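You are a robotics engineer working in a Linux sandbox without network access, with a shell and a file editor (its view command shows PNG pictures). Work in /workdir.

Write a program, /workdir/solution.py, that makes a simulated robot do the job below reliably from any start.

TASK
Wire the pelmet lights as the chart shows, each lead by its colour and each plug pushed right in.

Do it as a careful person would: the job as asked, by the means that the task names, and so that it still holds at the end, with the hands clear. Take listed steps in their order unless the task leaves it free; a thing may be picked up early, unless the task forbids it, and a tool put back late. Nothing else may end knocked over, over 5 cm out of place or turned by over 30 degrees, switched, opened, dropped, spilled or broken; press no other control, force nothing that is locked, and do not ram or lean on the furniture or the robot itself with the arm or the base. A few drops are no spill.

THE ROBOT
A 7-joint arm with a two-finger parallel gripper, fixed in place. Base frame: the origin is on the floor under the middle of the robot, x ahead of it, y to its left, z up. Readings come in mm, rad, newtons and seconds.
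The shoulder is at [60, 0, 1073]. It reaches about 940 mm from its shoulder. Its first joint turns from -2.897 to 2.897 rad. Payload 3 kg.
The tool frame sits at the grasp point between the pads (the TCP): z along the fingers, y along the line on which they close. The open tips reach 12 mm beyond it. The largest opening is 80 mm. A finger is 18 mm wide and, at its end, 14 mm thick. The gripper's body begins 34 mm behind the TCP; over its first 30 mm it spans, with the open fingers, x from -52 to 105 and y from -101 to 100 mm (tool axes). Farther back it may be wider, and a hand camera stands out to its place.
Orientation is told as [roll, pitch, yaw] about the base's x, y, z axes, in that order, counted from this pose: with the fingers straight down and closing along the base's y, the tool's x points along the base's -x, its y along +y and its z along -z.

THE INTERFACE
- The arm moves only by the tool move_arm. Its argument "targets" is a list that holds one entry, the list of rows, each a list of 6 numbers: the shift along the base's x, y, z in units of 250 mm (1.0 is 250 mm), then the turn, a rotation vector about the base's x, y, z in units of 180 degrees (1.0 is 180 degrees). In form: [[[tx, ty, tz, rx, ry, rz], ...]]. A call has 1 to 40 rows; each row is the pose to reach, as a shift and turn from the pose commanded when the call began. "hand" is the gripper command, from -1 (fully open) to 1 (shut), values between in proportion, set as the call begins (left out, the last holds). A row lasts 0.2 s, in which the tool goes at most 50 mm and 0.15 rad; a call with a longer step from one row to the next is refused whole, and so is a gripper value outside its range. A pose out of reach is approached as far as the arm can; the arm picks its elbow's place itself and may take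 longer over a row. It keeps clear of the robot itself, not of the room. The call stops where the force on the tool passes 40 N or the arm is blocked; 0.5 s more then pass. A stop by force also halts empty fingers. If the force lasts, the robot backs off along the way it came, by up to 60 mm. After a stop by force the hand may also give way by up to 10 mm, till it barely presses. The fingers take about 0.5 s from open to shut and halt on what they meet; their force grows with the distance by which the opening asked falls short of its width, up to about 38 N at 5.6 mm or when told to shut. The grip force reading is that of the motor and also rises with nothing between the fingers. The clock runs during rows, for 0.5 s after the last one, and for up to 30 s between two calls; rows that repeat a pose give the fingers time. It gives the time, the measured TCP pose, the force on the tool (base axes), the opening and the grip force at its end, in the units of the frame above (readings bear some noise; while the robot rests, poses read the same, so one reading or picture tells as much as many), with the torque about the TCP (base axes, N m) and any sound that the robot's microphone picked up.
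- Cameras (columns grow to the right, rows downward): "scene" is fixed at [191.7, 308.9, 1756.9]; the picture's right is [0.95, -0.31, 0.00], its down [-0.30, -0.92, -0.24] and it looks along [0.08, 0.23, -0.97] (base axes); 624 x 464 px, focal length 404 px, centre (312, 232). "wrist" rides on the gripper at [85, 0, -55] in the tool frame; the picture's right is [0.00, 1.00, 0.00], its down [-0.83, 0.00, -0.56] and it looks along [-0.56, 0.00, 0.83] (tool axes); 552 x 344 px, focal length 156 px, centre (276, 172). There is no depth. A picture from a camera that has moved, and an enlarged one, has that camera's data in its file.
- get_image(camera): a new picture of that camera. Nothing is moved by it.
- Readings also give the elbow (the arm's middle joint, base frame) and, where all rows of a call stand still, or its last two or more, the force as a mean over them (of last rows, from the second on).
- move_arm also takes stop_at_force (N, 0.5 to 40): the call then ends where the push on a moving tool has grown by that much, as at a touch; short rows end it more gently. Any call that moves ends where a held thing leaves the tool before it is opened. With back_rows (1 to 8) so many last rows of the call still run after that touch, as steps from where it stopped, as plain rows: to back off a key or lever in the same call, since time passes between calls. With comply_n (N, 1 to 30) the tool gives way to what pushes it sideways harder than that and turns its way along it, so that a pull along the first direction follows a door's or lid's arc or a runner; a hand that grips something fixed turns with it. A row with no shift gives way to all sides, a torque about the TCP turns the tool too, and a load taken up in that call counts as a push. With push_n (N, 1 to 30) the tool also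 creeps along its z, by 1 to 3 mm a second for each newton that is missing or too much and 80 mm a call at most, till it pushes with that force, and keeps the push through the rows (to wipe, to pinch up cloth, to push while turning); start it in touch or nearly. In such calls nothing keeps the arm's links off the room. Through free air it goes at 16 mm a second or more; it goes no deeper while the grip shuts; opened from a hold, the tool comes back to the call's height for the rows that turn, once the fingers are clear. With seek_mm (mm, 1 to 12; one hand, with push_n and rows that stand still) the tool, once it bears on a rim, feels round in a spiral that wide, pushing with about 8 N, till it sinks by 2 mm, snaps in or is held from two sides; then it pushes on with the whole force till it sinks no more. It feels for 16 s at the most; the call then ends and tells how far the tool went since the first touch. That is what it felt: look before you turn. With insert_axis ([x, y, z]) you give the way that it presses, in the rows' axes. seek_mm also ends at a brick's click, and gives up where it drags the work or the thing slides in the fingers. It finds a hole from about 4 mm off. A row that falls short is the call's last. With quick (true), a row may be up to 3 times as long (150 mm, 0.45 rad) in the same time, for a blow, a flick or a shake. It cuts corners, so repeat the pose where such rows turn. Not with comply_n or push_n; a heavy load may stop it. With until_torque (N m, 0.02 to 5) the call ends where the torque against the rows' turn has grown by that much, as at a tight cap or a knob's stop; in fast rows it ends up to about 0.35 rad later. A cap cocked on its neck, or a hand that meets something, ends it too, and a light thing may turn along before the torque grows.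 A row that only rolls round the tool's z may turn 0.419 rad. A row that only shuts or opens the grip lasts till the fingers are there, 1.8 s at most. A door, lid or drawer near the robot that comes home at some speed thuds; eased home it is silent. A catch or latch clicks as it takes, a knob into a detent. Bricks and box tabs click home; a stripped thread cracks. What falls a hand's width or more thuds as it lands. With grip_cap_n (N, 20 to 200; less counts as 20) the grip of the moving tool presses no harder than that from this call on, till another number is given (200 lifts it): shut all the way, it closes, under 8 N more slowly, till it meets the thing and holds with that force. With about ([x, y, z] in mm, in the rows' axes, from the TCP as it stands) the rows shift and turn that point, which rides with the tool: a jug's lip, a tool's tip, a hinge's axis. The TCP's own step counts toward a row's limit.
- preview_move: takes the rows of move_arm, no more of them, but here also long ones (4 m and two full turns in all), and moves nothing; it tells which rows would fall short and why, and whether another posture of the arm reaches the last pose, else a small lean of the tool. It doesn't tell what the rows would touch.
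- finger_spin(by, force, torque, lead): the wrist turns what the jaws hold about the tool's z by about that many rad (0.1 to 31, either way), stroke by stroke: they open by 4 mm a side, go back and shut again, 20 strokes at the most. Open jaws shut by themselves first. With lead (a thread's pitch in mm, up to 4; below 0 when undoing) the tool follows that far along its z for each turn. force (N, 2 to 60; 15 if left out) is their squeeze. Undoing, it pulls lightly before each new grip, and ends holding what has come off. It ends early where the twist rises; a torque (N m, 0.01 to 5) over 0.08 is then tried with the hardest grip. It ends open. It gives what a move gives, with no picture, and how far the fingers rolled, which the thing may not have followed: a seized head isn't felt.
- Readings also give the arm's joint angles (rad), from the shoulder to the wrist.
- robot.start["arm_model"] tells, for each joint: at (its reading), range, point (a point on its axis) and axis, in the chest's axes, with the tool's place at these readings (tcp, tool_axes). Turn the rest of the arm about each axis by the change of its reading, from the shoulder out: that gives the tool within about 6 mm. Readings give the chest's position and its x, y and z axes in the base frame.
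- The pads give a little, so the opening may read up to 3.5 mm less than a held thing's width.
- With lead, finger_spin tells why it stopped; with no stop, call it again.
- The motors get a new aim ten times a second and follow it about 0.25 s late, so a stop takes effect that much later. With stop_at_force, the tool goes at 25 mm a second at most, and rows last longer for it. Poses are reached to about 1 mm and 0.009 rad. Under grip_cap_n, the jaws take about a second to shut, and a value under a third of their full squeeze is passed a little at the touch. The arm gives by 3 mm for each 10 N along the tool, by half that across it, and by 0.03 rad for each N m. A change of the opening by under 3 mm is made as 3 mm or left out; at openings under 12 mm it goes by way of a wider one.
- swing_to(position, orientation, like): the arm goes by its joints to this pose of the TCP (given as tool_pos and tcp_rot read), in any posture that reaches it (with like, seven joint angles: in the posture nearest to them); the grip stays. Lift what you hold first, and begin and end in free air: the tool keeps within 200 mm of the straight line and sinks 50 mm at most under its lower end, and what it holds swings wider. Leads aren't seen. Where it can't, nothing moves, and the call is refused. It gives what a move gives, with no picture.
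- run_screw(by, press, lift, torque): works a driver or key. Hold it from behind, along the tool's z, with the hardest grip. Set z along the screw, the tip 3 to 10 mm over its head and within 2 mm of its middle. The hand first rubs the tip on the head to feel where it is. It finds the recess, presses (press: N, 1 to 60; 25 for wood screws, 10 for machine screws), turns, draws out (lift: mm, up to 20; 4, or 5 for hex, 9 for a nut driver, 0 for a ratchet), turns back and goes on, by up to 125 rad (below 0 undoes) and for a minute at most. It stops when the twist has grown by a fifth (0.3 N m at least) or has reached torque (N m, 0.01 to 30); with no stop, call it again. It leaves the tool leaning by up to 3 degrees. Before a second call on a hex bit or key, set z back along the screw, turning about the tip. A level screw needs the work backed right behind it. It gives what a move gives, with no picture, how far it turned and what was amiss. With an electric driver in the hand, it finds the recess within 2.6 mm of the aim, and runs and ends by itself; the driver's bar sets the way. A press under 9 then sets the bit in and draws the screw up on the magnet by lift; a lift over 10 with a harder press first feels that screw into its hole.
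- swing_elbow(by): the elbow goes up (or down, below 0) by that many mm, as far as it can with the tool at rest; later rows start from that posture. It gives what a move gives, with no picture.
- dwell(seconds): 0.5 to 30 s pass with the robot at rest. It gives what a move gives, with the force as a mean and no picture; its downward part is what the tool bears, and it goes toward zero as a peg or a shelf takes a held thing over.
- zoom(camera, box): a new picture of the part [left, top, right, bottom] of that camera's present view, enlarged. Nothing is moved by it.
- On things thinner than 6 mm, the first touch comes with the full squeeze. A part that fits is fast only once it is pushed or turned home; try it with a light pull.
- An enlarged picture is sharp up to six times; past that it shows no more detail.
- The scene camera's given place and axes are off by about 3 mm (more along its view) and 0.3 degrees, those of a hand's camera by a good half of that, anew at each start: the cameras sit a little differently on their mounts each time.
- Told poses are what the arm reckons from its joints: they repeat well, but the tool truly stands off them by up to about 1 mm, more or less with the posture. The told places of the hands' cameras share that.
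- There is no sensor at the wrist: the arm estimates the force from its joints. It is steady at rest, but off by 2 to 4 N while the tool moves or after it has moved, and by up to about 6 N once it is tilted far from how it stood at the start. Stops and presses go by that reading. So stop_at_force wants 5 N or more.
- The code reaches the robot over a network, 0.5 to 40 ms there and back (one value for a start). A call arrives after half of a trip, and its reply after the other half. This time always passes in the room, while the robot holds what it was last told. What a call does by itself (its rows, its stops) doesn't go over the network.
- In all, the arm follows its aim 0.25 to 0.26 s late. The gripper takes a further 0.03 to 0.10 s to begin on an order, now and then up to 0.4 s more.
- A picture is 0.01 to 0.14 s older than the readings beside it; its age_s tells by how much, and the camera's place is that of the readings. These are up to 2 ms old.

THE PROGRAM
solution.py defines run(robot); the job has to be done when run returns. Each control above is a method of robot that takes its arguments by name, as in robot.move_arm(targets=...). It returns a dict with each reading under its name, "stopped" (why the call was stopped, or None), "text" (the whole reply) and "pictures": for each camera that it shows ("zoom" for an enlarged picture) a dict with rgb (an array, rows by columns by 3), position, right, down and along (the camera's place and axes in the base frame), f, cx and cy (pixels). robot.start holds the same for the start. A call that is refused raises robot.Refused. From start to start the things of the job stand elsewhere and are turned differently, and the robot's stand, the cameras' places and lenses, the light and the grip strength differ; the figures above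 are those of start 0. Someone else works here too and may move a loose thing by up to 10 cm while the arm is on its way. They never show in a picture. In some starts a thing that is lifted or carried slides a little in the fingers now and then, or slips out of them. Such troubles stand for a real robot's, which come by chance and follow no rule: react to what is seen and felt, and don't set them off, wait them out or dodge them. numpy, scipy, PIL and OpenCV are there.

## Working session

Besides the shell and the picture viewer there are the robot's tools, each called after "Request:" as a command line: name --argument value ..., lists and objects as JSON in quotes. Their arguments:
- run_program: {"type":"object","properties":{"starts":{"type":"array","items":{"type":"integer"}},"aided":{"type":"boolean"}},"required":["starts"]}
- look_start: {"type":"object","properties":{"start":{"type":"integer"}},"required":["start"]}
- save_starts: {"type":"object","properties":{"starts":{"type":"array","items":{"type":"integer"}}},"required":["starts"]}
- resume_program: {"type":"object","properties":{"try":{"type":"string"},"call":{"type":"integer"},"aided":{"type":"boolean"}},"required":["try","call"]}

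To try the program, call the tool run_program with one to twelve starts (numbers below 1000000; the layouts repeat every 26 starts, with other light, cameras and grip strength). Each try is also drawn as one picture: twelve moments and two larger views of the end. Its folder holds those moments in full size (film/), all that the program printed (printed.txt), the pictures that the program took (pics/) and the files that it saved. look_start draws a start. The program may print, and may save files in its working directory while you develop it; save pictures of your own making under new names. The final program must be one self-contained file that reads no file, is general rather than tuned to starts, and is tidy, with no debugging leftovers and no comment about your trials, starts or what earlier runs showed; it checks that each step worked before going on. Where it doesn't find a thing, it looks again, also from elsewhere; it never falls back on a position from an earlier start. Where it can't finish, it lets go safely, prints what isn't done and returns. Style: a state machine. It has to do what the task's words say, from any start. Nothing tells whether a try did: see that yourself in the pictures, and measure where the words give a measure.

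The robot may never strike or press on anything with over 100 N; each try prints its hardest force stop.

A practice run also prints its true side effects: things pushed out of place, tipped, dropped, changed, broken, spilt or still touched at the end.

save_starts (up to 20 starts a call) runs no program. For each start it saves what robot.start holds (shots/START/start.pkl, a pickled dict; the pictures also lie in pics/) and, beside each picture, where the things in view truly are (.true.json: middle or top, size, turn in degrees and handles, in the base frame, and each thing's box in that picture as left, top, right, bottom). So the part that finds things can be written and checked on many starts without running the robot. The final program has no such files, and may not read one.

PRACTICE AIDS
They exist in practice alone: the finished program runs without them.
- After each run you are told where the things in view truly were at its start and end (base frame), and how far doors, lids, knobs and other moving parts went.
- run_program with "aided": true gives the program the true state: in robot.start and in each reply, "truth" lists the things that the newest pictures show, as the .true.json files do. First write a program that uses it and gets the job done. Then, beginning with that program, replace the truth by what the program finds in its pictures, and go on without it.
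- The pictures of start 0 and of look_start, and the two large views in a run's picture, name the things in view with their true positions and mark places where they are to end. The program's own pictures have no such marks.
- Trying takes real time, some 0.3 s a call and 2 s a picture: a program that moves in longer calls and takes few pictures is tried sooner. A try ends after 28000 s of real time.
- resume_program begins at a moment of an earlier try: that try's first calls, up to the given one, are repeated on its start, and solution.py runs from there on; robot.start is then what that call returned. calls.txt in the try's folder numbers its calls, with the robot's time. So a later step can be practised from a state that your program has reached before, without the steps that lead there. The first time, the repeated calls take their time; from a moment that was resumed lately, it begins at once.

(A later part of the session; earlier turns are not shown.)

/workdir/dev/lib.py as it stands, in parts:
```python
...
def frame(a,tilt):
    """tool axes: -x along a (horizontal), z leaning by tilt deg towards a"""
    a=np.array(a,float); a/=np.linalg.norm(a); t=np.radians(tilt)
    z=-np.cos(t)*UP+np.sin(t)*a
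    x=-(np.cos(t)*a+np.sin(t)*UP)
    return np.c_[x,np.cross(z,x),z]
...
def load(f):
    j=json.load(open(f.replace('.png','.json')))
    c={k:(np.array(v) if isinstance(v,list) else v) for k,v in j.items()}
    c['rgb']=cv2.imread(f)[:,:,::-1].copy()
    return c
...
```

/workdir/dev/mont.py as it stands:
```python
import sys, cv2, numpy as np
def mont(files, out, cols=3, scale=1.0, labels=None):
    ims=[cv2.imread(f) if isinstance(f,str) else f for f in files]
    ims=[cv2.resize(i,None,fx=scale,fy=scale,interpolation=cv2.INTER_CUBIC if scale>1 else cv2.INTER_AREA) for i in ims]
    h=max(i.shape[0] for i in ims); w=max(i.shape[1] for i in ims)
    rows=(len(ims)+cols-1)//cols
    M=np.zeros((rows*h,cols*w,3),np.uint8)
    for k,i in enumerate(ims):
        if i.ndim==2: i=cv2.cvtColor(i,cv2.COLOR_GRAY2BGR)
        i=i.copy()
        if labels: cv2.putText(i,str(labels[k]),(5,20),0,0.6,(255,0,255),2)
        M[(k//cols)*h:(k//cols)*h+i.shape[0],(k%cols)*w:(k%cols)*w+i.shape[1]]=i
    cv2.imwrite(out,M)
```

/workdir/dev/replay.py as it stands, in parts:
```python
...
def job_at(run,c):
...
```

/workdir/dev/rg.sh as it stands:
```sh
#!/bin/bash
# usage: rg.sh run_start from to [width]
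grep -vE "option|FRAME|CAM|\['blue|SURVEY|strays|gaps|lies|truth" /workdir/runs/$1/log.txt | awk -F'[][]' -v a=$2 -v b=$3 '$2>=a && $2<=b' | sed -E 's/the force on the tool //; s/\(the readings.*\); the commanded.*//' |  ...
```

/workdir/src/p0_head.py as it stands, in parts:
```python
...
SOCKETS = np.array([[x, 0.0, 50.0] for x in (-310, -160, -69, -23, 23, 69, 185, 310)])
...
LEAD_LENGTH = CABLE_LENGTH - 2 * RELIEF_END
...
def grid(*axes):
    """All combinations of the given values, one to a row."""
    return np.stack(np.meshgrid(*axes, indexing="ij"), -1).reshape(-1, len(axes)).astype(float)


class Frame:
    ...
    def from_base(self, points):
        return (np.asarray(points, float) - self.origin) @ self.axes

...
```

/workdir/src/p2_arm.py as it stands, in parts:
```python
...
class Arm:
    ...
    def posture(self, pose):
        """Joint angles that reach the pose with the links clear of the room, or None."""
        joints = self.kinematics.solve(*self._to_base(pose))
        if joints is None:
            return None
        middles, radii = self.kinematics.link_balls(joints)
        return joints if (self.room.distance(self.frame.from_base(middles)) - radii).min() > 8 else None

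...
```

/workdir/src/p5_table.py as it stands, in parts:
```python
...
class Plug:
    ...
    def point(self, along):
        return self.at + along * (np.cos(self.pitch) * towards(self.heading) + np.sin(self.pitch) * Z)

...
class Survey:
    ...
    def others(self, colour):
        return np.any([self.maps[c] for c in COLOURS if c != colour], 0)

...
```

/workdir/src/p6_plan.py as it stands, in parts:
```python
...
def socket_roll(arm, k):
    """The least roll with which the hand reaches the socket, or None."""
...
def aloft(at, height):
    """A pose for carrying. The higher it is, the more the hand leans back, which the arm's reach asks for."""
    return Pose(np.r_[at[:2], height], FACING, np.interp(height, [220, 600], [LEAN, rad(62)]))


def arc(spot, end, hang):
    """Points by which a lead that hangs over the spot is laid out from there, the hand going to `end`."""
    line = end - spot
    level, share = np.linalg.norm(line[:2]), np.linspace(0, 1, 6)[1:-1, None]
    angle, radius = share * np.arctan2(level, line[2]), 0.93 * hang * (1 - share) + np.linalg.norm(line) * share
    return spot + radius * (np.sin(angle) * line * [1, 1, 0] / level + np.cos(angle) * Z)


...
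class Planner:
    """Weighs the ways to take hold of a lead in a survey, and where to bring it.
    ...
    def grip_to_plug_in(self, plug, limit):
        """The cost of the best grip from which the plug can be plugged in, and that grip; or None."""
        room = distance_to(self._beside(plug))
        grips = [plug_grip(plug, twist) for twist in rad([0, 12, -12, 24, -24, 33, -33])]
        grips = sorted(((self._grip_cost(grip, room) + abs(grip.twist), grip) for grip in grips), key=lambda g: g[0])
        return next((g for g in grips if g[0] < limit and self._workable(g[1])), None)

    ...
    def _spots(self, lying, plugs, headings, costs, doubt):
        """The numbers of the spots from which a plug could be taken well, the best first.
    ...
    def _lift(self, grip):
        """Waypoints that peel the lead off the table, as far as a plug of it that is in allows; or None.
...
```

```bash
cd /workdir && dev/rg.sh 031_start109 60 125 220; echo; dev/rg.sh 031_start337 0 65 220; sed -n 85,104p runs/031_start109/joints.txt; sed -n 85,104p runs/031_start109/calls.txt
```

```text
[65] held (5.0,-0.0,-6.3 h0 p0.3) tip [29.0, -0.0, -6.2] hole [-0.0, 0.0, 0.1]
[67]    < stopped in row 18: changed by as much as was ask ['heard: snap'] [0.8, -0.2, -1.4]
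[67] pressed 22 True [0.1, 9.9, 0.0] 24.52
[68] pressed 30 True [0.2, 10.1, -0.3] 24.58
[77] spot [20.0, -230.0, 7.0] 195.00 hang 66.00 shift False
[77] PLAN yellow (-29.7,-182.8,14.7 h-172 l-25 r0) slack 66.00 twist 0.00 False to None 
[83] cable off by [0.1, -0.5, 7.3] 1
[86] shut 3.10 -1.78
[94]    < ['joint angles: [1.576, 0.696, -0.82, 1.819, -2.854, -0.569, 0.754]', 'out of reach, approached as far as the arm can: row 5 (row 5: joint 5, 6 at its end (1 is at the shoulder); short by 6.0 mm and 0.052 rad)'
[95] TROUBLE the arm fell short
[98]    < ['joint angles: [1.552, 0.656, -0.771, 1.88, -2.875, -0.569, 0.822]', 'out of reach, approached as far as the arm can: row 4 (row 4: joint 5, 6 at its end (1 is at the shoulder); short by 3.0 mm and 0.122 rad)'
[100]    < ['joint angles: [1.803, 0.456, -1.063, 1.967, -2.85, -0.574, 0.386]', 'out of reach, approached as far as the arm can: row 3 (row 3: joint 5, 6 at its end (1 is at the shoulder); short by 16.0 mm and 0.017 rad
[102]    < ['joint angles: [1.663, 0.585, -0.915, 1.89, -2.852, -0.572, 0.595]', 'out of reach, approached as far as the arm can: row 2 (row 2: joint 5, 6 at its end (1 is at the shoulder); short by 6.0 mm and 0.052 rad)
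[103] TROUBLE the arm fell short
[106]    < ['joint angles: [1.735, 0.515, -0.984, 1.951, -2.854, -0.571, 0.527]', 'out of reach, approached as far as the arm can: row 2 (row 2: joint 5, 6 at its end (1 is at the shoulder); short by 8.0 mm and 0.122 rad
[108]    < ['joint angles: [1.777, 0.445, -1.03, 1.969, -2.876, -0.567, 0.401]', 'out of reach, approached as far as the arm can: row 1 (row 1: joint 5, 6 at its end (1 is at the shoulder); short by 17.0 mm and 0.0 rad)'
[110]    < ['joint angles: [1.731, 0.506, -0.993, 1.939, -2.84, -0.574, 0.454]', 'out of reach, approached as far as the arm can: row 1 (row 1: joint 5, 6 at its end (1 is at the shoulder); short by 5.0 mm and 0.052 rad)
[111] TROUBLE the arm fell short
[113]    < ['joint angles: [1.735, 0.504, -0.995, 1.939, -2.841, -0.576, 0.454]', 'out of reach, approached as far as the arm can: row 1 (row 1: joint 5, 6 at its end (1 is at the shoulder); short by 10.0 mm and 0.0 rad)
[115]    < ['joint angles: [1.754, 0.511, -1.014, 1.944, -2.838, -0.572, 0.483]', 'out of reach, approached as far as the arm can: row 1 (row 1: joint 5, 6 at its end (1 is at the shoulder); short by 6.0 mm and 0.087 rad
[117]    < ['joint angles: [1.756, 0.51, -1.016, 1.943, -2.84, -0.574, 0.483]', 'out of reach, approached as far as the arm can: row 1 (row 1: joint 5, 6 at its end (1 is at the shoulder); short by 34.0 mm and 0.0 rad)']
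[119]    < ['joint angles: [1.768, 0.515, -1.03, 1.944, -2.838, -0.574, 0.503]', 'out of reach, approached as far as the arm can: row 1 (row 1: joint 5, 6 at its end (1 is at the shoulder); short by 11.0 mm and 0.105 rad
[120] TROUBLE the arm fell short
[122]    < ['joint angles: [1.77, 0.513, -1.031, 1.943, -2.84, -0.576, 0.503]', 'out of reach, approached as far as the arm can: row 1 (row 1: joint 5, 6 at its end (1 is at the shoulder); short by 10.0 mm and 0.0 rad)']
[124]    < ['joint angles: [1.775, 0.51, -1.037, 1.951, -2.833, -0.569, 0.517]', 'out of reach, approached as far as the arm can: row 1 (row 1: joint 5, 6 at its end (1 is at the shoulder); short by 7.0 mm and 0.105 rad)

[22] spot [-20.0, -170.0, 7.0] 210.00 hang 0.00 shift True
[22] PLAN yellow (-92.2,-112.5,13.6 h144 l25 r0) slack 0.00 twist 0.00 True to None 
[25] hover yellow(-95.5,-109.8,7.0 h-34 p0.0) 0.88 2.48
[27] hover yellow(-95.2,-109.9,7.0 h-34 p0.0) 0.86 2.11
[30] shut 13.30 0.04
[36]    < ['joint angles: [0.763, 0.236, 0.475, 2.197, 2.84, -0.569, -2.592]', 'out of reach, approached as far as the arm can: row 6 (row 6: joint 5, 6 at its end (1 is at the shoulder); short by 10.0 mm and 0.052 rad)'
[37] TROUBLE the arm fell short
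[40]    < ['joint angles: [0.836, 0.408, 0.3, 2.122, 2.859, -0.574, -2.475]', 'out of reach, approached as far as the arm can: row 3 (row 3: joint 5, 6 at its end (1 is at the shoulder); short by 14.0 mm and 0.087 rad)']
[42]    < ['joint angles: [0.792, 0.04, 0.398, 2.257, 2.81, -0.574, -2.374]', 'out of reach, approached as far as the arm can: row 2 (row 2: joint 5, 6 at its end (1 is at the shoulder); short by 8.0 mm and 0.0 rad)']
[44]    < ['joint angles: [0.737, 0.14, 0.482, 2.234, 2.847, -0.572, -2.524]', 'out of reach, approached as far as the arm can: row 2 (row 2: joint 5, 6 at its end (1 is at the shoulder); short by 8.0 mm and 0.052 rad)']
[45] TROUBLE the arm fell short
[48]    < ['joint angles: [0.787, 0.349, 0.361, 2.175, 2.848, -0.574, -2.447]', 'out of reach, approached as far as the arm can: row 3 (row 3: joint 5, 6 at its end (1 is at the shoulder); short by 28.0 mm and 0.087 rad)
[50]    < ['joint angles: [0.782, 0.14, 0.394, 2.251, 2.845, -0.571, -2.41]', 'out of reach, approached as far as the arm can: row 1 (row 1: joint 5, 6 at its end (1 is at the shoulder); short by 19.0 mm and 0.0 rad)']
[52]    < ['joint angles: [0.784, 0.175, 0.408, 2.243, 2.831, -0.572, -2.423]', 'out of reach, approached as far as the arm can: row 1 (row 1: joint 5, 6 at its end (1 is at the shoulder); short by 16.0 mm and 0.087 rad)
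[53] TROUBLE the arm fell short
[55]    < ['joint angles: [0.768, 0.162, 0.415, 2.248, 2.854, -0.571, -2.447]', 'out of reach, approached as far as the arm can: row 1 (row 1: joint 5, 6 at its end (1 is at the shoulder); short by 8.0 mm and 0.0 rad)']
[57]    < ['joint angles: [0.75, 0.319, 0.419, 2.197, 2.833, -0.572, -2.454]', 'out of reach, approached as far as the arm can: row 2 (row 2: joint 5, 6 at its end (1 is at the shoulder); short by 7.0 mm and 0.035 rad)']
[59]    < ['joint angles: [0.737, 0.159, 0.45, 2.248, 2.845, -0.578, -2.436]', 'out of reach, approached as far as the arm can: row 1 (row 1: joint 5, 6 at its end (1 is at the shoulder); short by 27.0 mm and 0.0 rad)']
[61]    < ['joint angles: [0.733, 0.155, 0.457, 2.251, 2.85, -0.576, -2.456]', 'out of reach, approached as far as the arm can: row 1 (row 1: joint 5, 6 at its end (1 is at the shoulder); short by 20.0 mm and 0.105 rad)'
[62] TROUBLE the arm fell short
[64]    < ['joint angles: [0.733, 0.141, 0.459, 2.258, 2.852, -0.574, -2.454]', 'out of reach, approached as far as the arm can: row 1 (row 1: joint 5, 6 at its end (1 is at the shoulder); short by 8.0 mm and 0.0 rad)']
85 move_arm real 494 cpu 13 sim 207.1 [1.323, 0.497, -0.323, 2.388, -1.527, 0.182, -0.728]
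86 move_arm real 500 cpu 13 sim 208.4 [1.323, 0.497, -0.323, 2.388, -1.527, 0.182, -0.728]
87 move_arm real 565 cpu 13 sim 225.8 [0.644, 0.291, -0.052, 1.904, 0.696, 0.752, -1.443]
88 move_arm real 573 cpu 13 sim 228.9 [0.607, 0.211, -0.035, 1.887, 0.764, 0.822, -1.47]
89 move_arm real 587 cpu 13 sim 234.1 [0.658, 0.258, -0.012, 1.946, 0.347, 0.96, -1.737]
90 move_arm real 626 cpu 13 sim 246.2 [1.379, 0.641, -0.672, 2.217, -1.758, -0.136, -0.735]
91 move_arm real 634 cpu 13 sim 248.0 [1.323, 0.637, -0.611, 2.203, -1.805, -0.106, -0.7]
92 move_arm real 637 cpu 13 sim 249.3 [1.323, 0.637, -0.611, 2.203, -1.805, -0.108, -0.7]
93 move_arm real 639 cpu 13 sim 251.4 [1.646, 0.747, -0.97, 2.189, -1.819, -0.34, -0.567]
94 move_arm real 641 cpu 13 sim 255.4 [1.576, 0.696, -0.82, 1.819, -2.854, -0.569, 0.754]
95 move_arm real 644 cpu 13 sim 257.1 [1.524, 0.606, -0.735, 2.012, -2.765, -0.328, 0.358]
96 move_arm real 646 cpu 13 sim 258.3 [1.525, 0.607, -0.735, 2.011, -2.763, -0.328, 0.358]
97 move_arm real 648 cpu 13 sim 260.4 [1.656, 0.592, -0.92, 2.028, -2.613, -0.41, 0.199]
98 move_arm real 650 cpu 13 sim 261.8 [1.552, 0.656, -0.771, 1.88, -2.875, -0.569, 0.822]
99 move_arm real 652 cpu 13 sim 263.5 [1.574, 0.546, -0.784, 2.007, -2.843, -0.386, 0.421]
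100 move_arm real 656 cpu 13 sim 267.8 [1.803, 0.456, -1.063, 1.967, -2.85, -0.574, 0.386]
101 move_arm real 657 cpu 13 sim 269.3 [1.752, 0.569, -1.047, 2.023, -2.599, -0.483, 0.171]
102 move_arm real 659 cpu 13 sim 270.6 [1.663, 0.585, -0.915, 1.89, -2.852, -0.572, 0.595]
103 move_arm real 660 cpu 13 sim 271.7 [1.688, 0.522, -0.935, 2.004, -2.773, -0.464, 0.337]
104 move_arm real 662 cpu 13 sim 272.8 [1.686, 0.524, -0.935, 2.002, -2.773, -0.466, 0.339]
85 207.1 s move_arm
86 208.4 s move_arm
87 225.8 s move_arm
88 228.9 s move_arm
89 234.1 s move_arm
90 246.2 s move_arm
91 248.0 s move_arm
92 249.3 s move_arm
93 251.4 s move_arm
94 255.4 s move_arm
95 257.1 s move_arm
96 258.3 s move_arm
97 260.4 s move_arm
98 261.8 s move_arm
99 263.5 s move_arm
100 267.8 s move_arm
101 269.3 s move_arm
102 270.6 s move_arm
103 271.7 s move_arm
104 272.8 s move_arm
```

```bash
cd /workdir && grep -c SWING runs/03[01]_start*/log.txt | grep -v ":0"; grep -h SWING runs/03[01]_start*/log.txt | cut -c1-170 | head -30; grep -E "PLAN|spot|TROUBLE|SURVEY" runs/031_start81/log.txt | awk -F'[][]' '$2>=300' | cut -c1-170
```

```text
runs/030_start0/log.txt:6
runs/030_start12/log.txt:5
runs/030_start13/log.txt:6
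runs/030_start14/log.txt:8
runs/030_start18/log.txt:8
runs/030_start19/log.txt:4
runs/030_start20/log.txt:6
runs/030_start23/log.txt:10
runs/030_start4/log.txt:7
runs/030_start7/log.txt:5
runs/030_start8/log.txt:8
runs/030_start9/log.txt:4
runs/031_start109/log.txt:2
runs/031_start140/log.txt:4
runs/031_start167/log.txt:7
runs/031_start198/log.txt:8
runs/031_start225/log.txt:6
runs/031_start255/log.txt:2
runs/031_start27/log.txt:12
runs/031_start282/log.txt:13
runs/031_start310/log.txt:9
runs/031_start54/log.txt:7
runs/031_start81/log.txt:17
[31] SWING (192.7,-150.0,459.0 h90 l46 r0) [-0.581, 0.255, 1.403, 1.89, 0.503, 0.686, -1.133] [0.7, 0.1, 0.0, 1.9, 0.8, 0.8, -1.3]
[90] SWING (-81.4,-130.0,260.0 h90 l33 r0) [2.41, -0.185, -1.176, 2.564, 0.326, 0.106, -0.698] [1.3, -0.1, 0.0, 2.5, 0.8, 0.2, -1.1]
[175] SWING (-117.7,-130.0,260.0 h90 l33 r0) [2.571, -0.361, -1.419, 2.567, -0.688, 0.136, 0.159] [1.4, -0.1, -0.0, 2.6, 0.8, 0.2, -0.9]
[207] SWING (43.2,-150.0,530.7 h90 l55 r0) [2.082, -0.641, -0.981, 2.25, -0.079, 0.407, -0.55] [1.0, -0.3, -0.0, 2.2, 0.9, 0.6, -1.2]
[295] SWING (268.0,-170.0,380.0 h90 l41 r0) [-0.464, 0.737, 1.346, 1.772, -0.251, 0.689, -0.789] [0.6, 0.3, 0.0, 1.7, 0.8, 0.8, -1.4]
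[351] SWING (106.5,-210.0,340.4 h90 l37 r0) [2.025, -0.361, -1.194, 2.363, 0.25, 0.459, -0.998] [0.8, -0.1, -0.0, 2.3, 0.8, 0.6, -1.4]
[32] SWING (253.7,-150.0,414.0 h90 l44 r0) [-0.365, 0.649, 1.365, 1.808, -0.178, 0.581, -0.702] [0.7, 0.2, 0.0, 1.8, 0.8, 0.7, -1.3]
[71] SWING (-266.6,-99.8,269.8 h90 l30 r0) [-0.072, -0.257, 1.784, 2.358, 0.611, 0.251, -0.337] [1.7, 0.0, -0.0, 2.4, -0.2, 0.2, 0.3]
[131] SWING (127.9,-152.5,638.0 h90 l62 r0) [2.035, -0.325, -0.958, 1.866, 0.515, 0.567, -0.915] [0.9, -0.2, -0.0, 1.8, 0.9, 0.7, -1.1]
[258] SWING (-169.4,-210.0,540.0 h90 l56 r0) [2.225, -0.86, -0.668, 2.503, -1.002, 0.48, 0.606] [1.5, -0.7, -0.0, 2.6, 0.2, 0.3, -0.2]
[317] SWING (124.8,-170.0,280.0 h90 l31 r0) [2.014, 0.239, -1.086, 2.162, 0.981, 0.611, -1.34] [0.9, 0.1, 0.0, 2.2, 0.7, 0.5, -1.2]
[20] SWING (-200.0,-122.0,290.0 h90 l-15 r0) [0.403, 0.208, 1.108, 2.007, -0.206, 1.314, 0.037] [1.5, 0.1, -0.0, 2.0, -0.0, 1.3, -0.1]
[35] SWING (14.5,-134.7,529.2 h90 l55 r0) [2.204, -0.719, -1.035, 2.258, -0.382, 0.405, -0.281] [1.1, -0.3, -0.0, 2.2, 0.9, 0.6, -1.2]
[291] SWING (-272.1,-95.2,264.2 h90 l29 r0) [0.342, -0.223, 1.325, 2.506, 0.698, 0.229, -0.503] [1.6, -0.1, 0.0, 2.5, -0.0, 0.2, 0.0]
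[321] SWING (-116.7,-130.0,260.0 h90 l33 r0) [2.604, -0.436, -1.471, 2.545, -0.892, 0.183, 0.305] [1.4, -0.1, -0.0, 2.6, 0.8, 0.2, -0.9]
[349] SWING (-134.2,-200.0,280.0 h90 l31 r0) [2.286, -0.763, -1.185, 2.709, -1.134, 0.471, 0.436] [1.4, -0.4, -0.0, 2.8, 0.5, 0.2, -0.7]
[383] SWING (128.6,-170.0,280.0 h90 l31 r0) [2.046, 0.346, -1.293, 2.15, 1.117, 0.773, -1.529] [0.8, 0.1, 0.0, 2.2, 0.7, 0.5, -1.3]
[31] SWING (-258.5,-132.3,211.7 h129 l12 r0) [0.175, 0.609, 1.131, 2.04, -0.761, 0.735, 0.244] [1.2, 0.3, 0.0, 2.1, 0.1, 0.6, -0.3]
[36] SWING (145.4,-176.7,477.3 h90 l50 r0) [1.475, -0.703, -0.911, 2.44, -0.815, 0.375, 0.3] [0.6, -0.4, -0.0, 2.5, 0.5, 0.3, -0.7]
[152] SWING (340.0,-190.0,640.0 h90 l62 r0) [1.485, -0.714, -1.03, 1.997, -0.232, 0.515, -0.414] [0.2, -0.3, -0.0, 1.9, 0.9, 0.7, -1.1]
[156] SWING (-108.5,-190.0,337.7 h90 l36 r0) [0.068, -0.52, 1.054, 2.567, 0.745, 0.305, -0.243] [1.0, -0.3, 0.0, 2.6, -0.5, 0.2, 0.7]
[179] SWING (28.8,-200.0,280.0 h90 l31 r0) [2.855, 0.515, -1.995, 2.602, 1.152, 0.424, -0.853] [0.8, -0.2, -0.0, 2.7, 0.1, 0.1, -0.1]
[208] SWING (-176.4,-177.5,638.0 h90 l62 r0) [0.15, -0.719, 0.819, 2.171, 0.482, 0.44, 0.024] [1.1, -0.5, 0.1, 2.2, -0.7, 0.5, 0.8]
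[272] SWING (168.7,-170.0,639.0 h90 l62 r0) [1.543, -0.775, -0.831, 2.176, -0.75, 0.473, 0.23] [0.6, -0.5, -0.1, 2.2, 0.6, 0.4, -0.7]
[369] SWING (80.7,-171.9,518.8 h90 l54 r0) [1.473, -0.691, -0.77, 2.423, -0.904, 0.374, 0.508] [0.7, -0.5, -0.0, 2.5, 0.3, 0.2, -0.3]
[58] SWING (-265.6,-102.7,271.3 h90 l30 r0) [0.323, -0.374, 1.333, 2.499, 1.0, 0.333, -0.724] [1.6, -0.1, -0.0, 2.6, 0.0, 0.2, -0.0]
[86] SWING (-258.3,-170.0,280.0 h90 l31 r0) [2.519, -0.616, -1.089, 2.679, -1.199, 0.456, 0.827] [1.6, -0.3, -0.0, 2.8, 0.0, 0.1, -0.0]
[104] SWING (0.0,-122.0,290.0 h90 l-15 r0) [2.18, 0.613, -1.265, 1.791, 0.435, 1.388, -0.796] [1.1, 0.3, -0.0, 1.8, -0.1, 1.3, -0.4]
[181] SWING (-212.8,-150.0,402.0 h90 l43 r0) [2.169, -0.656, -0.766, 2.62, -0.873, 0.374, 0.499] [1.5, -0.5, -0.0, 2.7, 0.2, 0.2, -0.3]
[185] SWING (155.7,-150.0,525.3 h90 l55 r0) [2.091, -0.288, -1.218, 1.957, 0.618, 0.639, -1.171] [0.7, -0.1, -0.0, 1.9, 1.0, 0.8, -1.4]
[329] SURVEY 11 black(332.1,-190.9,7.0 h-93 p-0.0) black(-130.0,-126.4,7.0 h159 p0.0)
[329] spot [-260.0, -170.0, 7.0] 180.00 hang 603.00 shift False
[329] PLAN black (330.8,-186.1,13.6 h105 l-25 r0) slack 0.00 twist 18.00 True to None 
[332] TROUBLE the black plug lies out of reach
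[344] SURVEY 12 black(331.8,-190.4,7.0 h-94 p-0.0) black(-128.9,-126.4,7.0 h154 p0.0)
[344] spot [-260.0, -170.0, 7.0] 180.00 hang 561.00 shift False
[344] PLAN black (325.8,-152.4,14.7 h-46 l25 r0) slack 42.00 twist -20.00 False to None 
[377] SURVEY 13 black(-198.5,-161.7,7.0 h-164 p-0.0) black(296.0,-169.0,7.0 h40 p0.0)
[377] spot [-260.0, -170.0, 7.0] 180.00 hang 543.00 shift False
[377] PLAN black (245.1,-185.7,12.0 h153 l0 r0) slack 60.00 twist 0.00 True to None 
[406] SURVEY 14 black(268.1,-127.5,7.0 h58 p0.0) black(-188.0,-136.7,7.0 h-176 p-0.0)
[406] spot [-260.0, -170.0, 7.0] 180.00 hang 603.00 shift False
[406] PLAN black (268.1,-127.5,16.5 h58 l0 r0) slack 0.00 twist 0.00 False to None raised
[436] SURVEY 15 black(-173.8,-180.9,7.0 h-158 p-0.0) black(294.9,-168.2,7.0 h0 p0.0)
[436] spot [-260.0, -170.0, 7.0] 180.00 hang 603.00 shift False
[436] PLAN black (-173.8,-180.9,11.5 h-158 l0 r0) slack 0.00 twist 0.00 False to None 
[466] SURVEY 16 black(-168.8,-199.5,7.0 h-157 p-0.0) black(294.5,-167.2,7.0 h0 p0.0)
[466] spot [-260.0, -170.0, 7.0] 180.00 hang 603.00 shift False
[466] PLAN black (-173.4,-201.5,13.6 h-157 l-25 r0) slack 0.00 twist 0.00 False to None 
[497] SURVEY 17 black(-164.9,-166.0,7.0 h-158 p-0.0) black(294.0,-167.8,7.0 h-3 p0.0)
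[497] spot [-260.0, -170.0, 7.0] 180.00 hang 603.00 shift False
[497] PLAN black (298.0,-170.9,13.6 h142 l25 r0) slack 0.00 twist -35.00 True to None 
[528] SURVEY 18 black(-69.5,-121.0,7.0 h170 p-0.0) black(300.7,-173.7,7.0 h-70 p-0.0)
[528] spot [-260.0, -170.0, 7.0] 180.00 hang 603.00 shift False
[528] PLAN black (300.7,-173.7,11.5 h128 l0 r0) slack 0.00 twist 18.00 True to None 
[558] SURVEY 19 black(-88.2,-127.1,7.0 h165 p0.0) black(299.7,-194.2,7.0 h-43 p-0.0)
[558] spot [-260.0, -170.0, 7.0] 180.00 hang 603.00 shift False
[558] PLAN black (299.7,-194.2,11.5 h137 l0 r0) slack 0.00 twist 0.00 True to None 
[588] SURVEY 20 black(-97.6,-128.1,7.0 h166 p0.0) black(308.5,-188.2,7.0 h11 p0.0)
[588] spot [-260.0, -170.0, 7.0] 180.00 hang 603.00 shift False
[588] PLAN black (308.5,-188.2,11.5 h11 l0 r0) slack 0.00 twist 0.00 False to None 
[591] TROUBLE the black plug lies out of reach
[603] SURVEY 21 black(-97.8,-127.9,7.0 h165 p0.0) black(308.5,-188.2,7.0 h14 p0.0)
[603] spot [-260.0, -170.0, 7.0] 180.00 hang 501.00 shift False
[603] PLAN black (211.6,-202.9,12.0 h157 l0 r0) slack 102.00 twist 0.00 True to None 
[635] SURVEY 22 black(-97.4,-120.4,7.0 h176 p-0.0) black(279.4,-145.4,7.0 h85 p0.0)
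[635] spot [-260.0, -170.0, 7.0] 180.00 hang 603.00 shift False
[635] PLAN black (279.4,-145.4,16.5 h85 l0 r0) slack 0.00 twist 0.00 False to None raised
[664] SURVEY 23 black(-140.3,-173.1,7.0 h167 p0.0) black(290.4,-169.2,7.0 h13 p0.0)
[664] spot [-260.0, -170.0, 7.0] 180.00 hang 603.00 shift False
[664] PLAN black (-140.3,-173.1,11.5 h167 l0 r0) slack 0.00 twist 0.00 False to None 
[693] SURVEY 24 black(-35.2,-184.3,7.0 h151 p0.0) black(296.0,-168.5,7.0 h7 p0.0)
[693] spot [-260.0, -170.0, 7.0] 180.00 hang 603.00 shift False
[693] PLAN black (-35.2,-184.3,11.5 h151 l0 r0) slack 0.00 twist 0.00 False to None 
[723] SURVEY 25 black(-119.5,-177.8,7.0 h160 p0.0) black(308.4,-189.8,7.0 h57 p0.0)
[723] spot [-260.0, -170.0, 7.0] 180.00 hang 549.00 shift False
[723] PLAN black (273.1,-217.9,12.0 h162 l0 r0) slack 54.00 twist 0.00 True to None 
[754] SURVEY 26 black(267.2,-134.0,7.0 h80 p0.0) black(-132.6,-122.7,7.0 h149 p0.0)
[754] spot [-260.0, -170.0, 7.0] 180.00 hang 525.00 shift False
[754] PLAN black (224.7,-185.4,12.0 h67 l0 r0) slack 78.00 twist 0.00 False to None 
[784] SURVEY 27 black(-116.5,-181.7,7.0 h-173 p-0.0) black(256.0,-119.7,7.0 h76 p0.0)
[784] spot [-260.0, -170.0, 7.0] 180.00 hang 603.00 shift False
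[784] PLAN black (-116.5,-181.7,11.5 h-173 l0 r0) slack 0.00 twist 0.00 False to None 
[814] SURVEY 28 black(-74.9,-185.0,7.0 h-175 p-0.0) black(296.3,-168.8,7.0 h1 p0.0)
[814] spot [-260.0, -170.0, 7.0] 180.00 hang 603.00 shift False
[814] PLAN black (-74.9,-185.0,11.5 h-175 l0 r0) slack 0.00 twist 0.00 False to None 
[843] SURVEY 29 black(-95.0,-183.0,7.0 h-167 p-0.0) black(300.3,-167.7,7.0 h-36 p-0.0)
[843] spot [-260.0, -170.0, 7.0] 180.00 hang 603.00 shift False
[843] PLAN black (-95.0,-183.0,11.5 h-167 l0 r0) slack 0.00 twist 0.00 False to None 
```

```bash
cd /workdir && ls runs/031_start81/ | head -50; cat dev/svn.py | head -30; cat dev/replay.py
```

```text
calls.txt
film
film.png
joints.txt
log.txt
pics
printed.txt
s01.png
s02.png
s03.png
s04.png
s05.png
s06.png
s07.png
s08.png
s09.png
s10.png
s11.png
s12.png
s13.png
s14.png
s15.png
s16.png
s17.png
s18.png
s19.png
s20.png
s21.png
s22.png
s23.png
s24.png
s25.png
s26.png
s27.png
s28.png
s29.png
solution.py
# svn.py cols run:call ...  -> the surveys' middle/nearest raw maps (plain) that end at the given calls
exec(open('/workdir/dev/dl.py').read())
ims=[]
for a in sys.argv[2:]:
    run,cs=a.split(':'); d='/workdir/runs/'+run; F=frame_of(d); ce=cam_of(d)
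    zs=[int(l.split()[0]) for l in open(d+'/joints.txt') if l.split()[1]=='zoom']
    for c in cs.split(','):
        i=zs.index(int(c)); V=[View(pic(call_pic(d,z)),F).corrected(ce) for z in zs[i-2:i+1]]
        M=plane(np.array([-470.,-350,3]),X,Y,920,470,1.4)
        nearest=np.argmin([np.abs(M[...,0]-v.at[0]) for v in V],0); o=np.zeros(M.shape,np.uint8)
        for n,v in enumerate(V): o[nearest==n]=np.clip(v.sample(v.rgb,M)*1.5,0,255)[nearest==n]
        o=o[::-1,:,::-1].copy(); cv2.putText(o,run[9:]+' '+c,(5,20),0,0.6,(255,0,255),2); ims.append(o)
cols=int(sys.argv[1]); ims+=[ims[0]*0]*(-len(ims)%cols)
cv2.imwrite('/workdir/dev/m0.png',np.vstack([np.hstack(ims[r:r+cols]) for r in range(0,len(ims),cols)]))
# replay.py run:call,... -> what the planner chooses on the survey that ends at (or just before) that call
exec(open('/workdir/dev/dl.py').read())
src=open('/workdir/dev/log.py').read()
exec(src[:src.index('CALLS = [0]')].replace('with open("log.txt", "a") as o: o.write(f"[{CALLS[0]}] " + " ".join(f(v) for v in a) + "\\n")','OUT.append(" ".join(f(v) for v in a))').replace('if LINES[0] > 3000: raise SystemExit("dev cap")',''))
OUT=[]
def job_at(run,c):
    d='/workdir/runs/'+run; F=frame_of(d); ce=cam_of(d)
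    sv=[int(re.match(r'\[(\d+)',l)[1]) for l in open(d+'/log.txt') if 'SURVEY' in l]
    c=max(s for s in sv if s<=c)
    zs=[int(l.split()[0]) for l in open(d+'/joints.txt') if l.split()[1]=='zoom']
    i=zs.index(c); V=[View(pic(call_pic(d,z)),F).corrected(ce) for z in zs[i-2:i+1]]
    n=int(run.split('start')[-1])
    if not os.path.exists(f'/workdir/shots/{n}/start.pkl'): n%=26
    job=Job(Fake(n)); a=job.arm; a.frame=F; a.camera_errors['wrist']=ce
    a.aim=a._to_base(Pose(np.array([np.sign(V[-1].at[0])*200,-122,290.]),FACING,rad(-15))); a.reading=dict(a.reading,opening=24)
    job.chart=['blue','black','black','red','blue','yellow','red','yellow']
    job.table=Survey(V,job.chart,{}); job.plugs_in.update(job.table.plugs_in)
    return job,c
if __name__=='__main__':
  ims=[]
  for arg in sys.argv[1:]:
    run,cs=arg.split(':')
    for c in cs.split(','):
        OUT.clear(); t=time.time(); job,c=job_at(run,int(c)); job.choose()
        print(run,c,f'{time.time()-t:.1f}s',*[o for o in OUT if o.startswith(('PLAN','spot','nothing'))],sep=' | ')
        o=draw_survey(job.table,False)
        if job.plan:
            P=lambda p:(int(p[0]-MAP_CORNER[0]),int(361-(p[1]-MAP_CORNER[1])))
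            g=job.plan.grip; s=towards(g.pose.heading+FACING)*(g.opening/2+14)
            cv2.line(o,P(g.pose.at-s),P(g.pose.at+s),(0,255,0),2); cv2.circle(o,P(job.plan.carry[-1].at),6,(0,255,0),2)
        cv2.putText(o,run[9:]+' '+str(c),(5,20),0,0.7,(255,255,255),2); ims.append(cv2.resize(o,None,fx=0.72,fy=0.72,interpolation=cv2.INTER_AREA))
  ims+=[ims[0]*0]*(len(ims)%2)
  cv2.imwrite('/workdir/dev/m0.png',np.vstack([np.hstack(ims[r:r+2]) for r in range(0,len(ims),2)]))
```

```bash
cd /workdir && python3 dev/svn.py 2 031_start81:329,377,436,466,528,693,784,843; grep -E "FRAME" runs/031_start81/log.txt; grep -E "option" runs/031_start81/log.txt | awk -F'[][]' '$2>=320' | cut -c1-120 | head -24
```

```text
[15] FRAME [684.3390478357891, 325.01970755954494, 741.571956554524, -1.5707043682995672]
[329] option black black(332.1,-190.9,7.0 h-93 p-0.0) under 0.00 grip 0.21
[329] option black black(-130.0,-126.4,7.0 h159 p0.0) under 0.00 grip 1.70
[344] option black black(331.8,-190.4,7.0 h-94 p-0.0) under 0.00 grip 1.18
[344] option black black(-128.9,-126.4,7.0 h154 p0.0) under 0.00 grip 1.40
[377] option black black(-198.5,-161.7,7.0 h-164 p-0.0) under 0.00 grip 0.00
[377] option black black(296.0,-169.0,7.0 h40 p0.0) under 0.00 grip None
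[406] option black black(268.1,-127.5,7.0 h58 p0.0) under 0.00 grip 1.20
[406] option black black(-188.0,-136.7,7.0 h-176 p-0.0) under 0.00 grip 0.00
[436] option black black(-173.8,-180.9,7.0 h-158 p-0.0) under 0.00 grip 0.00
[436] option black black(294.9,-168.2,7.0 h0 p0.0) under 0.00 grip None
[466] option black black(-168.8,-199.5,7.0 h-157 p-0.0) under 0.00 grip 0.21
[466] option black black(294.5,-167.2,7.0 h0 p0.0) under 0.00 grip None
[497] option black black(-164.9,-166.0,7.0 h-158 p-0.0) under 0.00 grip 0.00
[497] option black black(294.0,-167.8,7.0 h-3 p0.0) under 0.00 grip None
[528] option black black(-69.5,-121.0,7.0 h170 p-0.0) under 0.00 grip 1.78
[528] option black black(300.7,-173.7,7.0 h-70 p-0.0) under 0.00 grip 1.39
[558] option black black(-88.2,-127.1,7.0 h165 p0.0) under 0.00 grip 3.52
[558] option black black(299.7,-194.2,7.0 h-43 p-0.0) under 0.00 grip 0.96
[588] option black black(-97.6,-128.1,7.0 h166 p0.0) under 0.00 grip 3.38
[588] option black black(308.5,-188.2,7.0 h11 p0.0) under 0.00 grip None
[603] option black black(-97.8,-127.9,7.0 h165 p0.0) under 0.00 grip 3.21
[603] option black black(308.5,-188.2,7.0 h14 p0.0) under 0.00 grip None
[635] option black black(-97.4,-120.4,7.0 h176 p-0.0) under 0.00 grip 2.40
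[635] option black black(279.4,-145.4,7.0 h85 p0.0) under 0.00 grip 1.40
```

View /workdir/dev/m0.png

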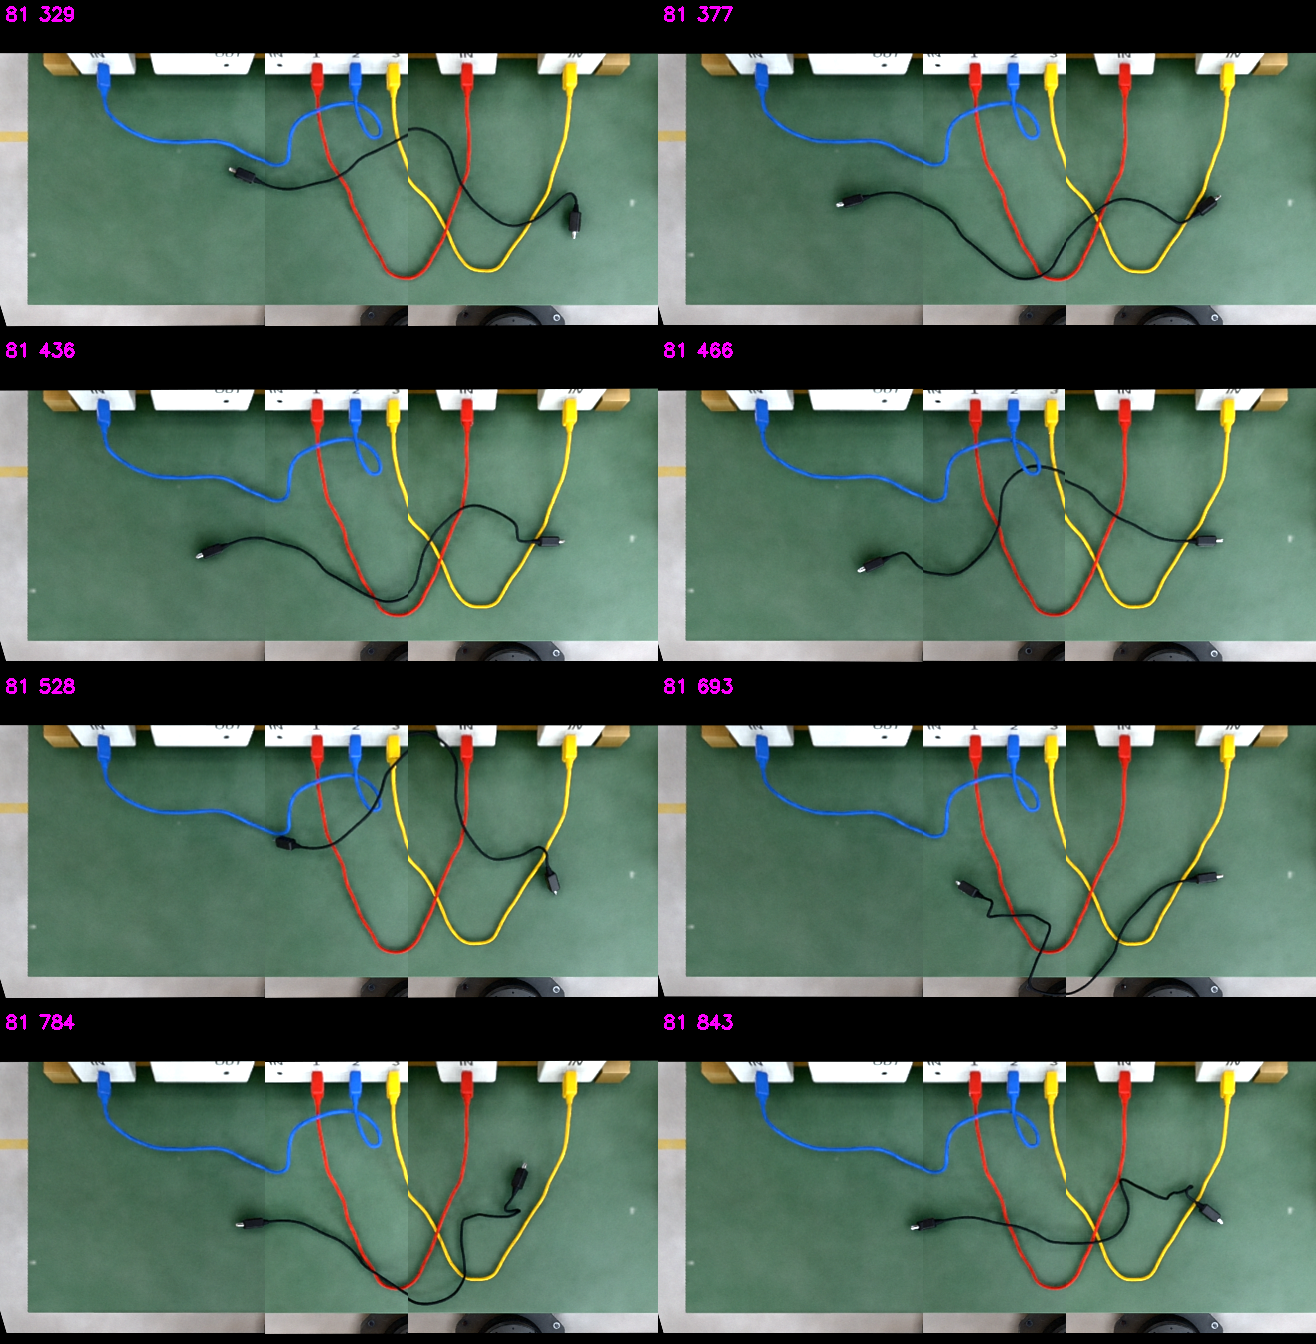

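```bash
cd /workdir && cat dev/dl.py; ls shots | tr '\n' ' '
```

```text
import sys,json,glob,pickle,time,re,os
sys.path.insert(0,'/workdir/dev')
from mont import mont
exec(''.join(open(f).read() for f in sorted(glob.glob('/workdir/src/p[0-9]*.py'))))
def pic(f):
    j=json.load(open(f.replace('.png','.json')))
    c={k:(np.array(v) if isinstance(v,list) else v) for k,v in j.items()}
    c['rgb']=cv2.imread(f)[:,:,::-1].copy()
    return c
def frame_of(d):
    m=re.search(r'FRAME (\[.*\])',open(d+('/log.txt' if os.path.exists(d+'/log.txt') else '/printed.txt')).read()); v=json.loads(m.group(1)); return Frame(v[:3],v[3])
def pics(d): return sorted(glob.glob(d+'/pics/*.png'))
class Fake:
    def __init__(s,i): s.start=pickle.load(open(f'/workdir/shots/{i}/start.pkl','rb'))
def fake_arm(i):
    a=Arm(Fake(i)); b=json.load(open('/workdir/dev/trueboards.json'))[str(i)]; a.frame=Frame([b[0],b[1],740],rad(b[2])); return a
def cam_of(d):
    m=re.search(r'CAM (\[.*\])',open(d+('/log.txt' if os.path.exists(d+'/log.txt') else '/printed.txt')).read()); return np.array(json.loads(m.group(1)))
PAINT={'black':(255,0,255),'red':(0,0,255),'blue':(255,128,0),'yellow':(0,255,255),'metal':(255,255,255)}
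def paint(masks,base):
    o=(base[:,:,::-1]*0.7).astype(np.uint8).copy()
    for k,c in PAINT.items():
        if k in masks: o[masks[k]>0.5]=c
    return o
def draw_survey(S,traces=True):
    base=np.zeros(MAP.shape,np.uint8)
    nearest=np.argmin([np.abs(MAP[...,0]-v.at[0]) for v in S.views],0)
    for n,v in enumerate(S.views): base[nearest==n]=np.clip(v.sample(v.rgb,MAP)*1.5,0,255)[nearest==n]
    o=base[:,:,::-1].copy()
    for k,c in PAINT.items():
        if k in S.maps: o[S.maps[k]]=(np.array(c)*0.6)
    P=lambda p:tuple(int(round(t)) for t in (p[:2]-MAP_CORNER[:2]))
    for c in COLOURS:
        for k,p in enumerate(S.plugs[c]):
            cv2.arrowedLine(o,P(p.point(-14)),P(p.point(30)),(255,255,255),1,tipLength=0.2)
        ends=S.plugs[c]+[p for p in S.plugs_in.values() if p.colour==c]
        if traces and ends:
            t=S.trace(ends[0])
            for q in t: cv2.circle(o,P(q),1,(0,255,0),-1)
    return o[::-1].copy()

def log(*a): pass
def call_pic(d,n):
    "picture taken by call n"
    fs=pics(d)[2:]; calls=[int(l.split()[0]) for l in open(d+'/joints.txt') if l.split()[1] in('zoom','get_image')]
    return fs[calls.index(n)]
def draw_plug(im,view,plug,col=(0,255,0)):
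    R=Rotation.from_euler('ZY',[plug.heading,-plug.pitch]).as_matrix()
    P=grid([-12,12],[-5,5],[-5,5]); sph=unit(np.random.RandomState(0).randn(60,3))*2
    px=view.project(plug.at+(P[:,None]+sph).reshape(-1,3)@R.T)
    cv2.polylines(im,[cv2.convexHull(np.round(px).astype(np.int32))],True,col,1)
0 1 10 11 12 13 14 15 16 17 18 19 2 20 21 22 23 24 25 3 4 5 6 7 8 9 
```

Request:
save_starts --starts '[81,109,337]'

```text
shots/81: start.pkl, pics/000_scene.true.json, pics/000_wrist.true.json
shots/109: start.pkl, pics/000_scene.true.json, pics/000_wrist.true.json
shots/337: start.pkl, pics/000_scene.true.json, pics/000_wrist.true.json
```

```bash
cd /workdir && cat > dev/t81.py <<'E'
__name__='x'
exec(open('/workdir/dev/replay.py').read())
job,c=job_at('031_start81',466); arm=job.arm
print(job.plugs_in.keys(), 'shoulder', arm.frame.from_base(arm.kinematics.shoulder))
print([socket_roll(arm,k) for k in (1,2)])
P=Planner(arm,job.table,[],set())
for plug in job.table.plugs['black']:
    f=P.grip_to_plug_in(plug,3); print(plug,f and f[0])
    if not f: continue
    g=f[1]; lift=P._lift(g); print('lift',lift and [ (p.at.round(),round(np.degrees(p.lean))) for p in lift])
    for k in (1,2):
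        end = aloft(SOCKETS[k] - 90 * Y, 140)
        plugs = grid(np.arange(-380, 401, 20), np.arange(-260, -109, 15), [7])
        line = plugs - end.at
        taut = np.linalg.norm(line, axis=1) / LEAD_LENGTH
        costs = np.where((taut > 0.6) & (taut < 0.88), 4 * np.abs(taut - 0.8), np.inf)
        sp=list(islice(P._spots(job.table.others('black'), plugs, np.arctan2(line[:, 1], line[:, 0]), costs, 35),12))
        print(k,np.isfinite(costs).sum(),[plugs[n] for n in sp])
        for n in sp:
            points = [np.r_[plugs[n, :2], lift[-1].at[2]], *arc(plugs[n], end.at, LEAD_LENGTH)]
            carry = [*(aloft(point, point[2]) for point in points), end]
            print([arm.posture(p) is not None for p in carry])
E
python3 dev/t81.py
```

```text
dict_keys([0, 3, 4, 5, 6, 7]) shoulder [ 325.06228371 -624.46894271  331.42804345]
[np.float64(0.0), np.float64(0.0)]
Plug(colour='black', at=array([-168.80358984, -199.54019238,    7.        ]), heading=np.float64(3.5465090400524777), pitch=np.float64(-0.0)) 0.0
lift [(array([-164., -198.,   75.]), 25), (array([-164., -198.,   75.]), 25), (array([  53., -159.,  280.]), 31), (array([  53., -159.,  280.]), 31), (array([  53., -159.,  280.]), 31), (array([  53., -159.,  638.]), 62)]
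1 102 []
2 91 [array([-380., -245.,    7.]), array([-380., -230.,    7.]), array([-380., -260.,    7.]), array([-360., -260.,    7.])]
[False, True, True, True, True, True]
[False, True, True, True, True, True]
[False, True, True, True, True, True]
[False, True, True, True, True, True]
Plug(colour='black', at=array([ 294.5, -167.2,    7. ]), heading=np.float64(0.0), pitch=np.float64(0.0)) None
```

```bash
cd /workdir && dev/rg.sh 031_start27 236 262 230; sed -n 246,262p runs/031_start27/joints.txt | cut -d' ' -f1,2,9-; echo; dev/rg.sh 031_start167 116 140 230; sed -n 122,136p runs/031_start167/joints.txt | cut -d' ' -f1,2,9-; python3 -c "
import pickle; s=pickle.load(open('shots/0/start.pkl','rb')); print(s['arm_model']['range'])"; grep -l "fell short" runs/0[23]*/log.txt
```

```text
[240] spot [-300.0, -230.0, 7.0] 0.87
[240] PLAN red (-31.5,-211.9,13.6 h43 l25 r0) slack 0.00 twist 24.00 False to 6 
[243] hover red(-27.8,-209.6,7.0 h22 p0.0) 0.89 2.22
[245] hover red(-28.0,-209.8,7.0 h22 p0.0) 0.92 0.87
[248] shut 13.30 0.12
[249] SWING (-147.1,-200.0,280.0 h90 l31 r0) [1.332, -0.124, -0.428, 2.299, 2.876, -0.428, -2.817] [0.8, -0.4, 0.0, 2.9, -0.1, 0.2, 0.1]
[251] SWING (-147.1,-200.0,459.0 h90 l46 r0) [1.077, -0.394, -0.133, 2.162, 2.843, -0.572, -2.813] [0.8, -0.7, 0.0, 2.7, -0.1, 0.3, 0.1]
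[253]    < ['joint angles: [1.077, -0.394, -0.134, 2.161, 2.843, -0.572, -2.813]', 'out of reach, approached as far as the arm can: row 1 (row 1: joint 5, 6 at its end (1 is at the shoulder); short by 38.0 mm and 0.052 rad)']
[254] TROUBLE the arm fell short
[255] SWING (-36.2,-164.7,419.6 h90 l44 r0) [1.527, -0.337, -0.824, 2.066, 2.876, -0.543, -3.126] [0.6, -0.5, -0.0, 2.7, 0.4, 0.3, -0.5]
[257]    < ['joint angles: [1.876, -0.398, -1.333, 1.976, 2.852, -0.571, -3.314]', 'out of reach, approached as far as the arm can: row 3 (row 3: joint 5, 6 at its end (1 is at the shoulder); short by 13.0 mm and 0.017 rad)']
[259]    <  ['heard: thud'] [-0.9, -1.3, -0.5]
[260]    < ['joint angles: [1.59, -0.386, -0.944, 2.058, 2.852, -0.567, -3.185]', 'out of reach, approached as far as the arm can: row 2 (row 2: joint 5, 6 at its end (1 is at the shoulder); short by 8.0 mm and 0.0 rad)']
[262]    < ['joint angles: [2.018, -0.3, -1.384, 2.051, 2.824, -0.569, -3.152]', 'out of reach, approached as far as the arm can: row 2 (row 2: joint 5, 6 at its end (1 is at the shoulder); short by 7.0 mm and 0.035 rad)']
246 move_arm [1.604, 0.799, -1.082, 2.613, -0.946, -0.468, 1.751]
247 move_arm [1.506, 0.798, -0.923, 2.634, -0.663, -0.466, 1.501]
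248 move_arm [1.506, 0.798, -0.923, 2.634, -0.663, -0.466, 1.501]
249 move_arm [1.332, -0.124, -0.428, 2.299, 2.876, -0.428, -2.817]
251 move_arm [1.077, -0.394, -0.133, 2.162, 2.843, -0.572, -2.813]
253 move_arm [1.077, -0.394, -0.134, 2.161, 2.843, -0.572, -2.813]
254 move_arm [1.077, -0.394, -0.134, 2.161, 2.843, -0.572, -2.813]
255 move_arm [1.527, -0.337, -0.824, 2.066, 2.876, -0.543, -3.126]
257 move_arm [1.876, -0.398, -1.333, 1.976, 2.852, -0.571, -3.314]
258 move_arm [1.749, -0.403, -1.056, 2.044, 2.738, -0.572, -3.077]
259 move_arm [1.749, -0.403, -1.056, 2.044, 2.738, -0.572, -3.077]
260 move_arm [1.59, -0.386, -0.944, 2.058, 2.852, -0.567, -3.185]
261 move_arm [1.707, -0.374, -1.047, 2.035, 2.819, -0.564, -3.156]
262 move_arm [2.018, -0.3, -1.384, 2.051, 2.824, -0.569, -3.152]
263 move_arm [1.789, -0.354, -1.129, 2.04, 2.808, -0.572, -3.145]
264 move_arm [1.789, -0.354, -1.129, 2.04, 2.808, -0.572, -3.145]
265 swing_to [0.559, -0.272, -0.007, 2.67, 0.56, 0.234, -0.745]

[117] spot [-140.0, -230.0, 7.0] 0.63
[117] PLAN red (-114.7,-213.1,13.6 h34 l25 r0) slack 0.00 twist 0.00 False to 6 
[121] hover red(-109.9,-209.8,7.0 h33 p0.0) 0.91 1.96
[123] hover red(-110.3,-209.7,7.0 h34 p0.0) 0.89 0.53
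[126] shut 13.30 0.05
[127]    < ['joint angles: [-2.861, 0.41, 1.531, 2.71, -1.246, 0.459, 1.251]', 'out of reach, approached as far as the arm can: row 8 (row 8: joint 1 at its end (1 is at the shoulder); short by 18.0 mm and 0.087 rad)']
[128] TROUBLE the arm fell short
122 move_arm [-2.553, 0.888, 1.183, 2.649, -2.059, 0.946, 2.075]
123 zoom None
124 move_arm [-2.555, 0.887, 1.182, 2.649, -2.063, 0.941, 2.068]
125 move_arm [-2.522, 0.977, 1.115, 2.623, -2.143, 0.995, 2.08]
126 move_arm [-2.52, 0.977, 1.115, 2.623, -2.143, 0.995, 2.08]
127 move_arm [-2.861, 0.41, 1.531, 2.71, -1.246, 0.459, 1.251]
128 move_arm [-2.429, 0.457, 1.08, 2.634, -1.471, 0.471, 1.723]
129 move_arm [-2.25, 0.841, 0.86, 2.33, -2.016, 0.295, 1.1]
130 move_arm [-2.239, 0.887, 0.845, 2.309, -2.066, 0.314, 1.124]
131 move_arm [-2.238, 0.887, 0.841, 2.307, -2.065, 0.307, 1.115]
132 move_arm [-2.269, 0.78, 0.883, 2.358, -1.934, 0.265, 1.044]
133 move_arm [-2.393, 0.592, 1.18, 2.442, -0.948, 0.684, 0.323]
134 move_arm [-2.358, 0.553, 1.148, 2.442, -0.894, 0.658, 0.29]
135 move_arm [-2.857, 0.726, 1.857, 2.354, -0.766, 1.162, 0.241]
136 swing_to [-1.079, -0.405, -0.023, 2.779, 0.607, 0.283, -0.862]
[[-2.86234, 2.86234], [-1.72788, 1.72788], [-2.86234, 2.86234], [0.10472, 3.03687], [-2.86234, 2.86234], [-0.57596, 3.12414], [-3.64774, 2.07694]]
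runs/022_start1/log.txt
runs/027_start11/log.txt
runs/030_start14/log.txt
runs/031_start109/log.txt
runs/031_start167/log.txt
runs/031_start27/log.txt
runs/031_start337/log.txt
```

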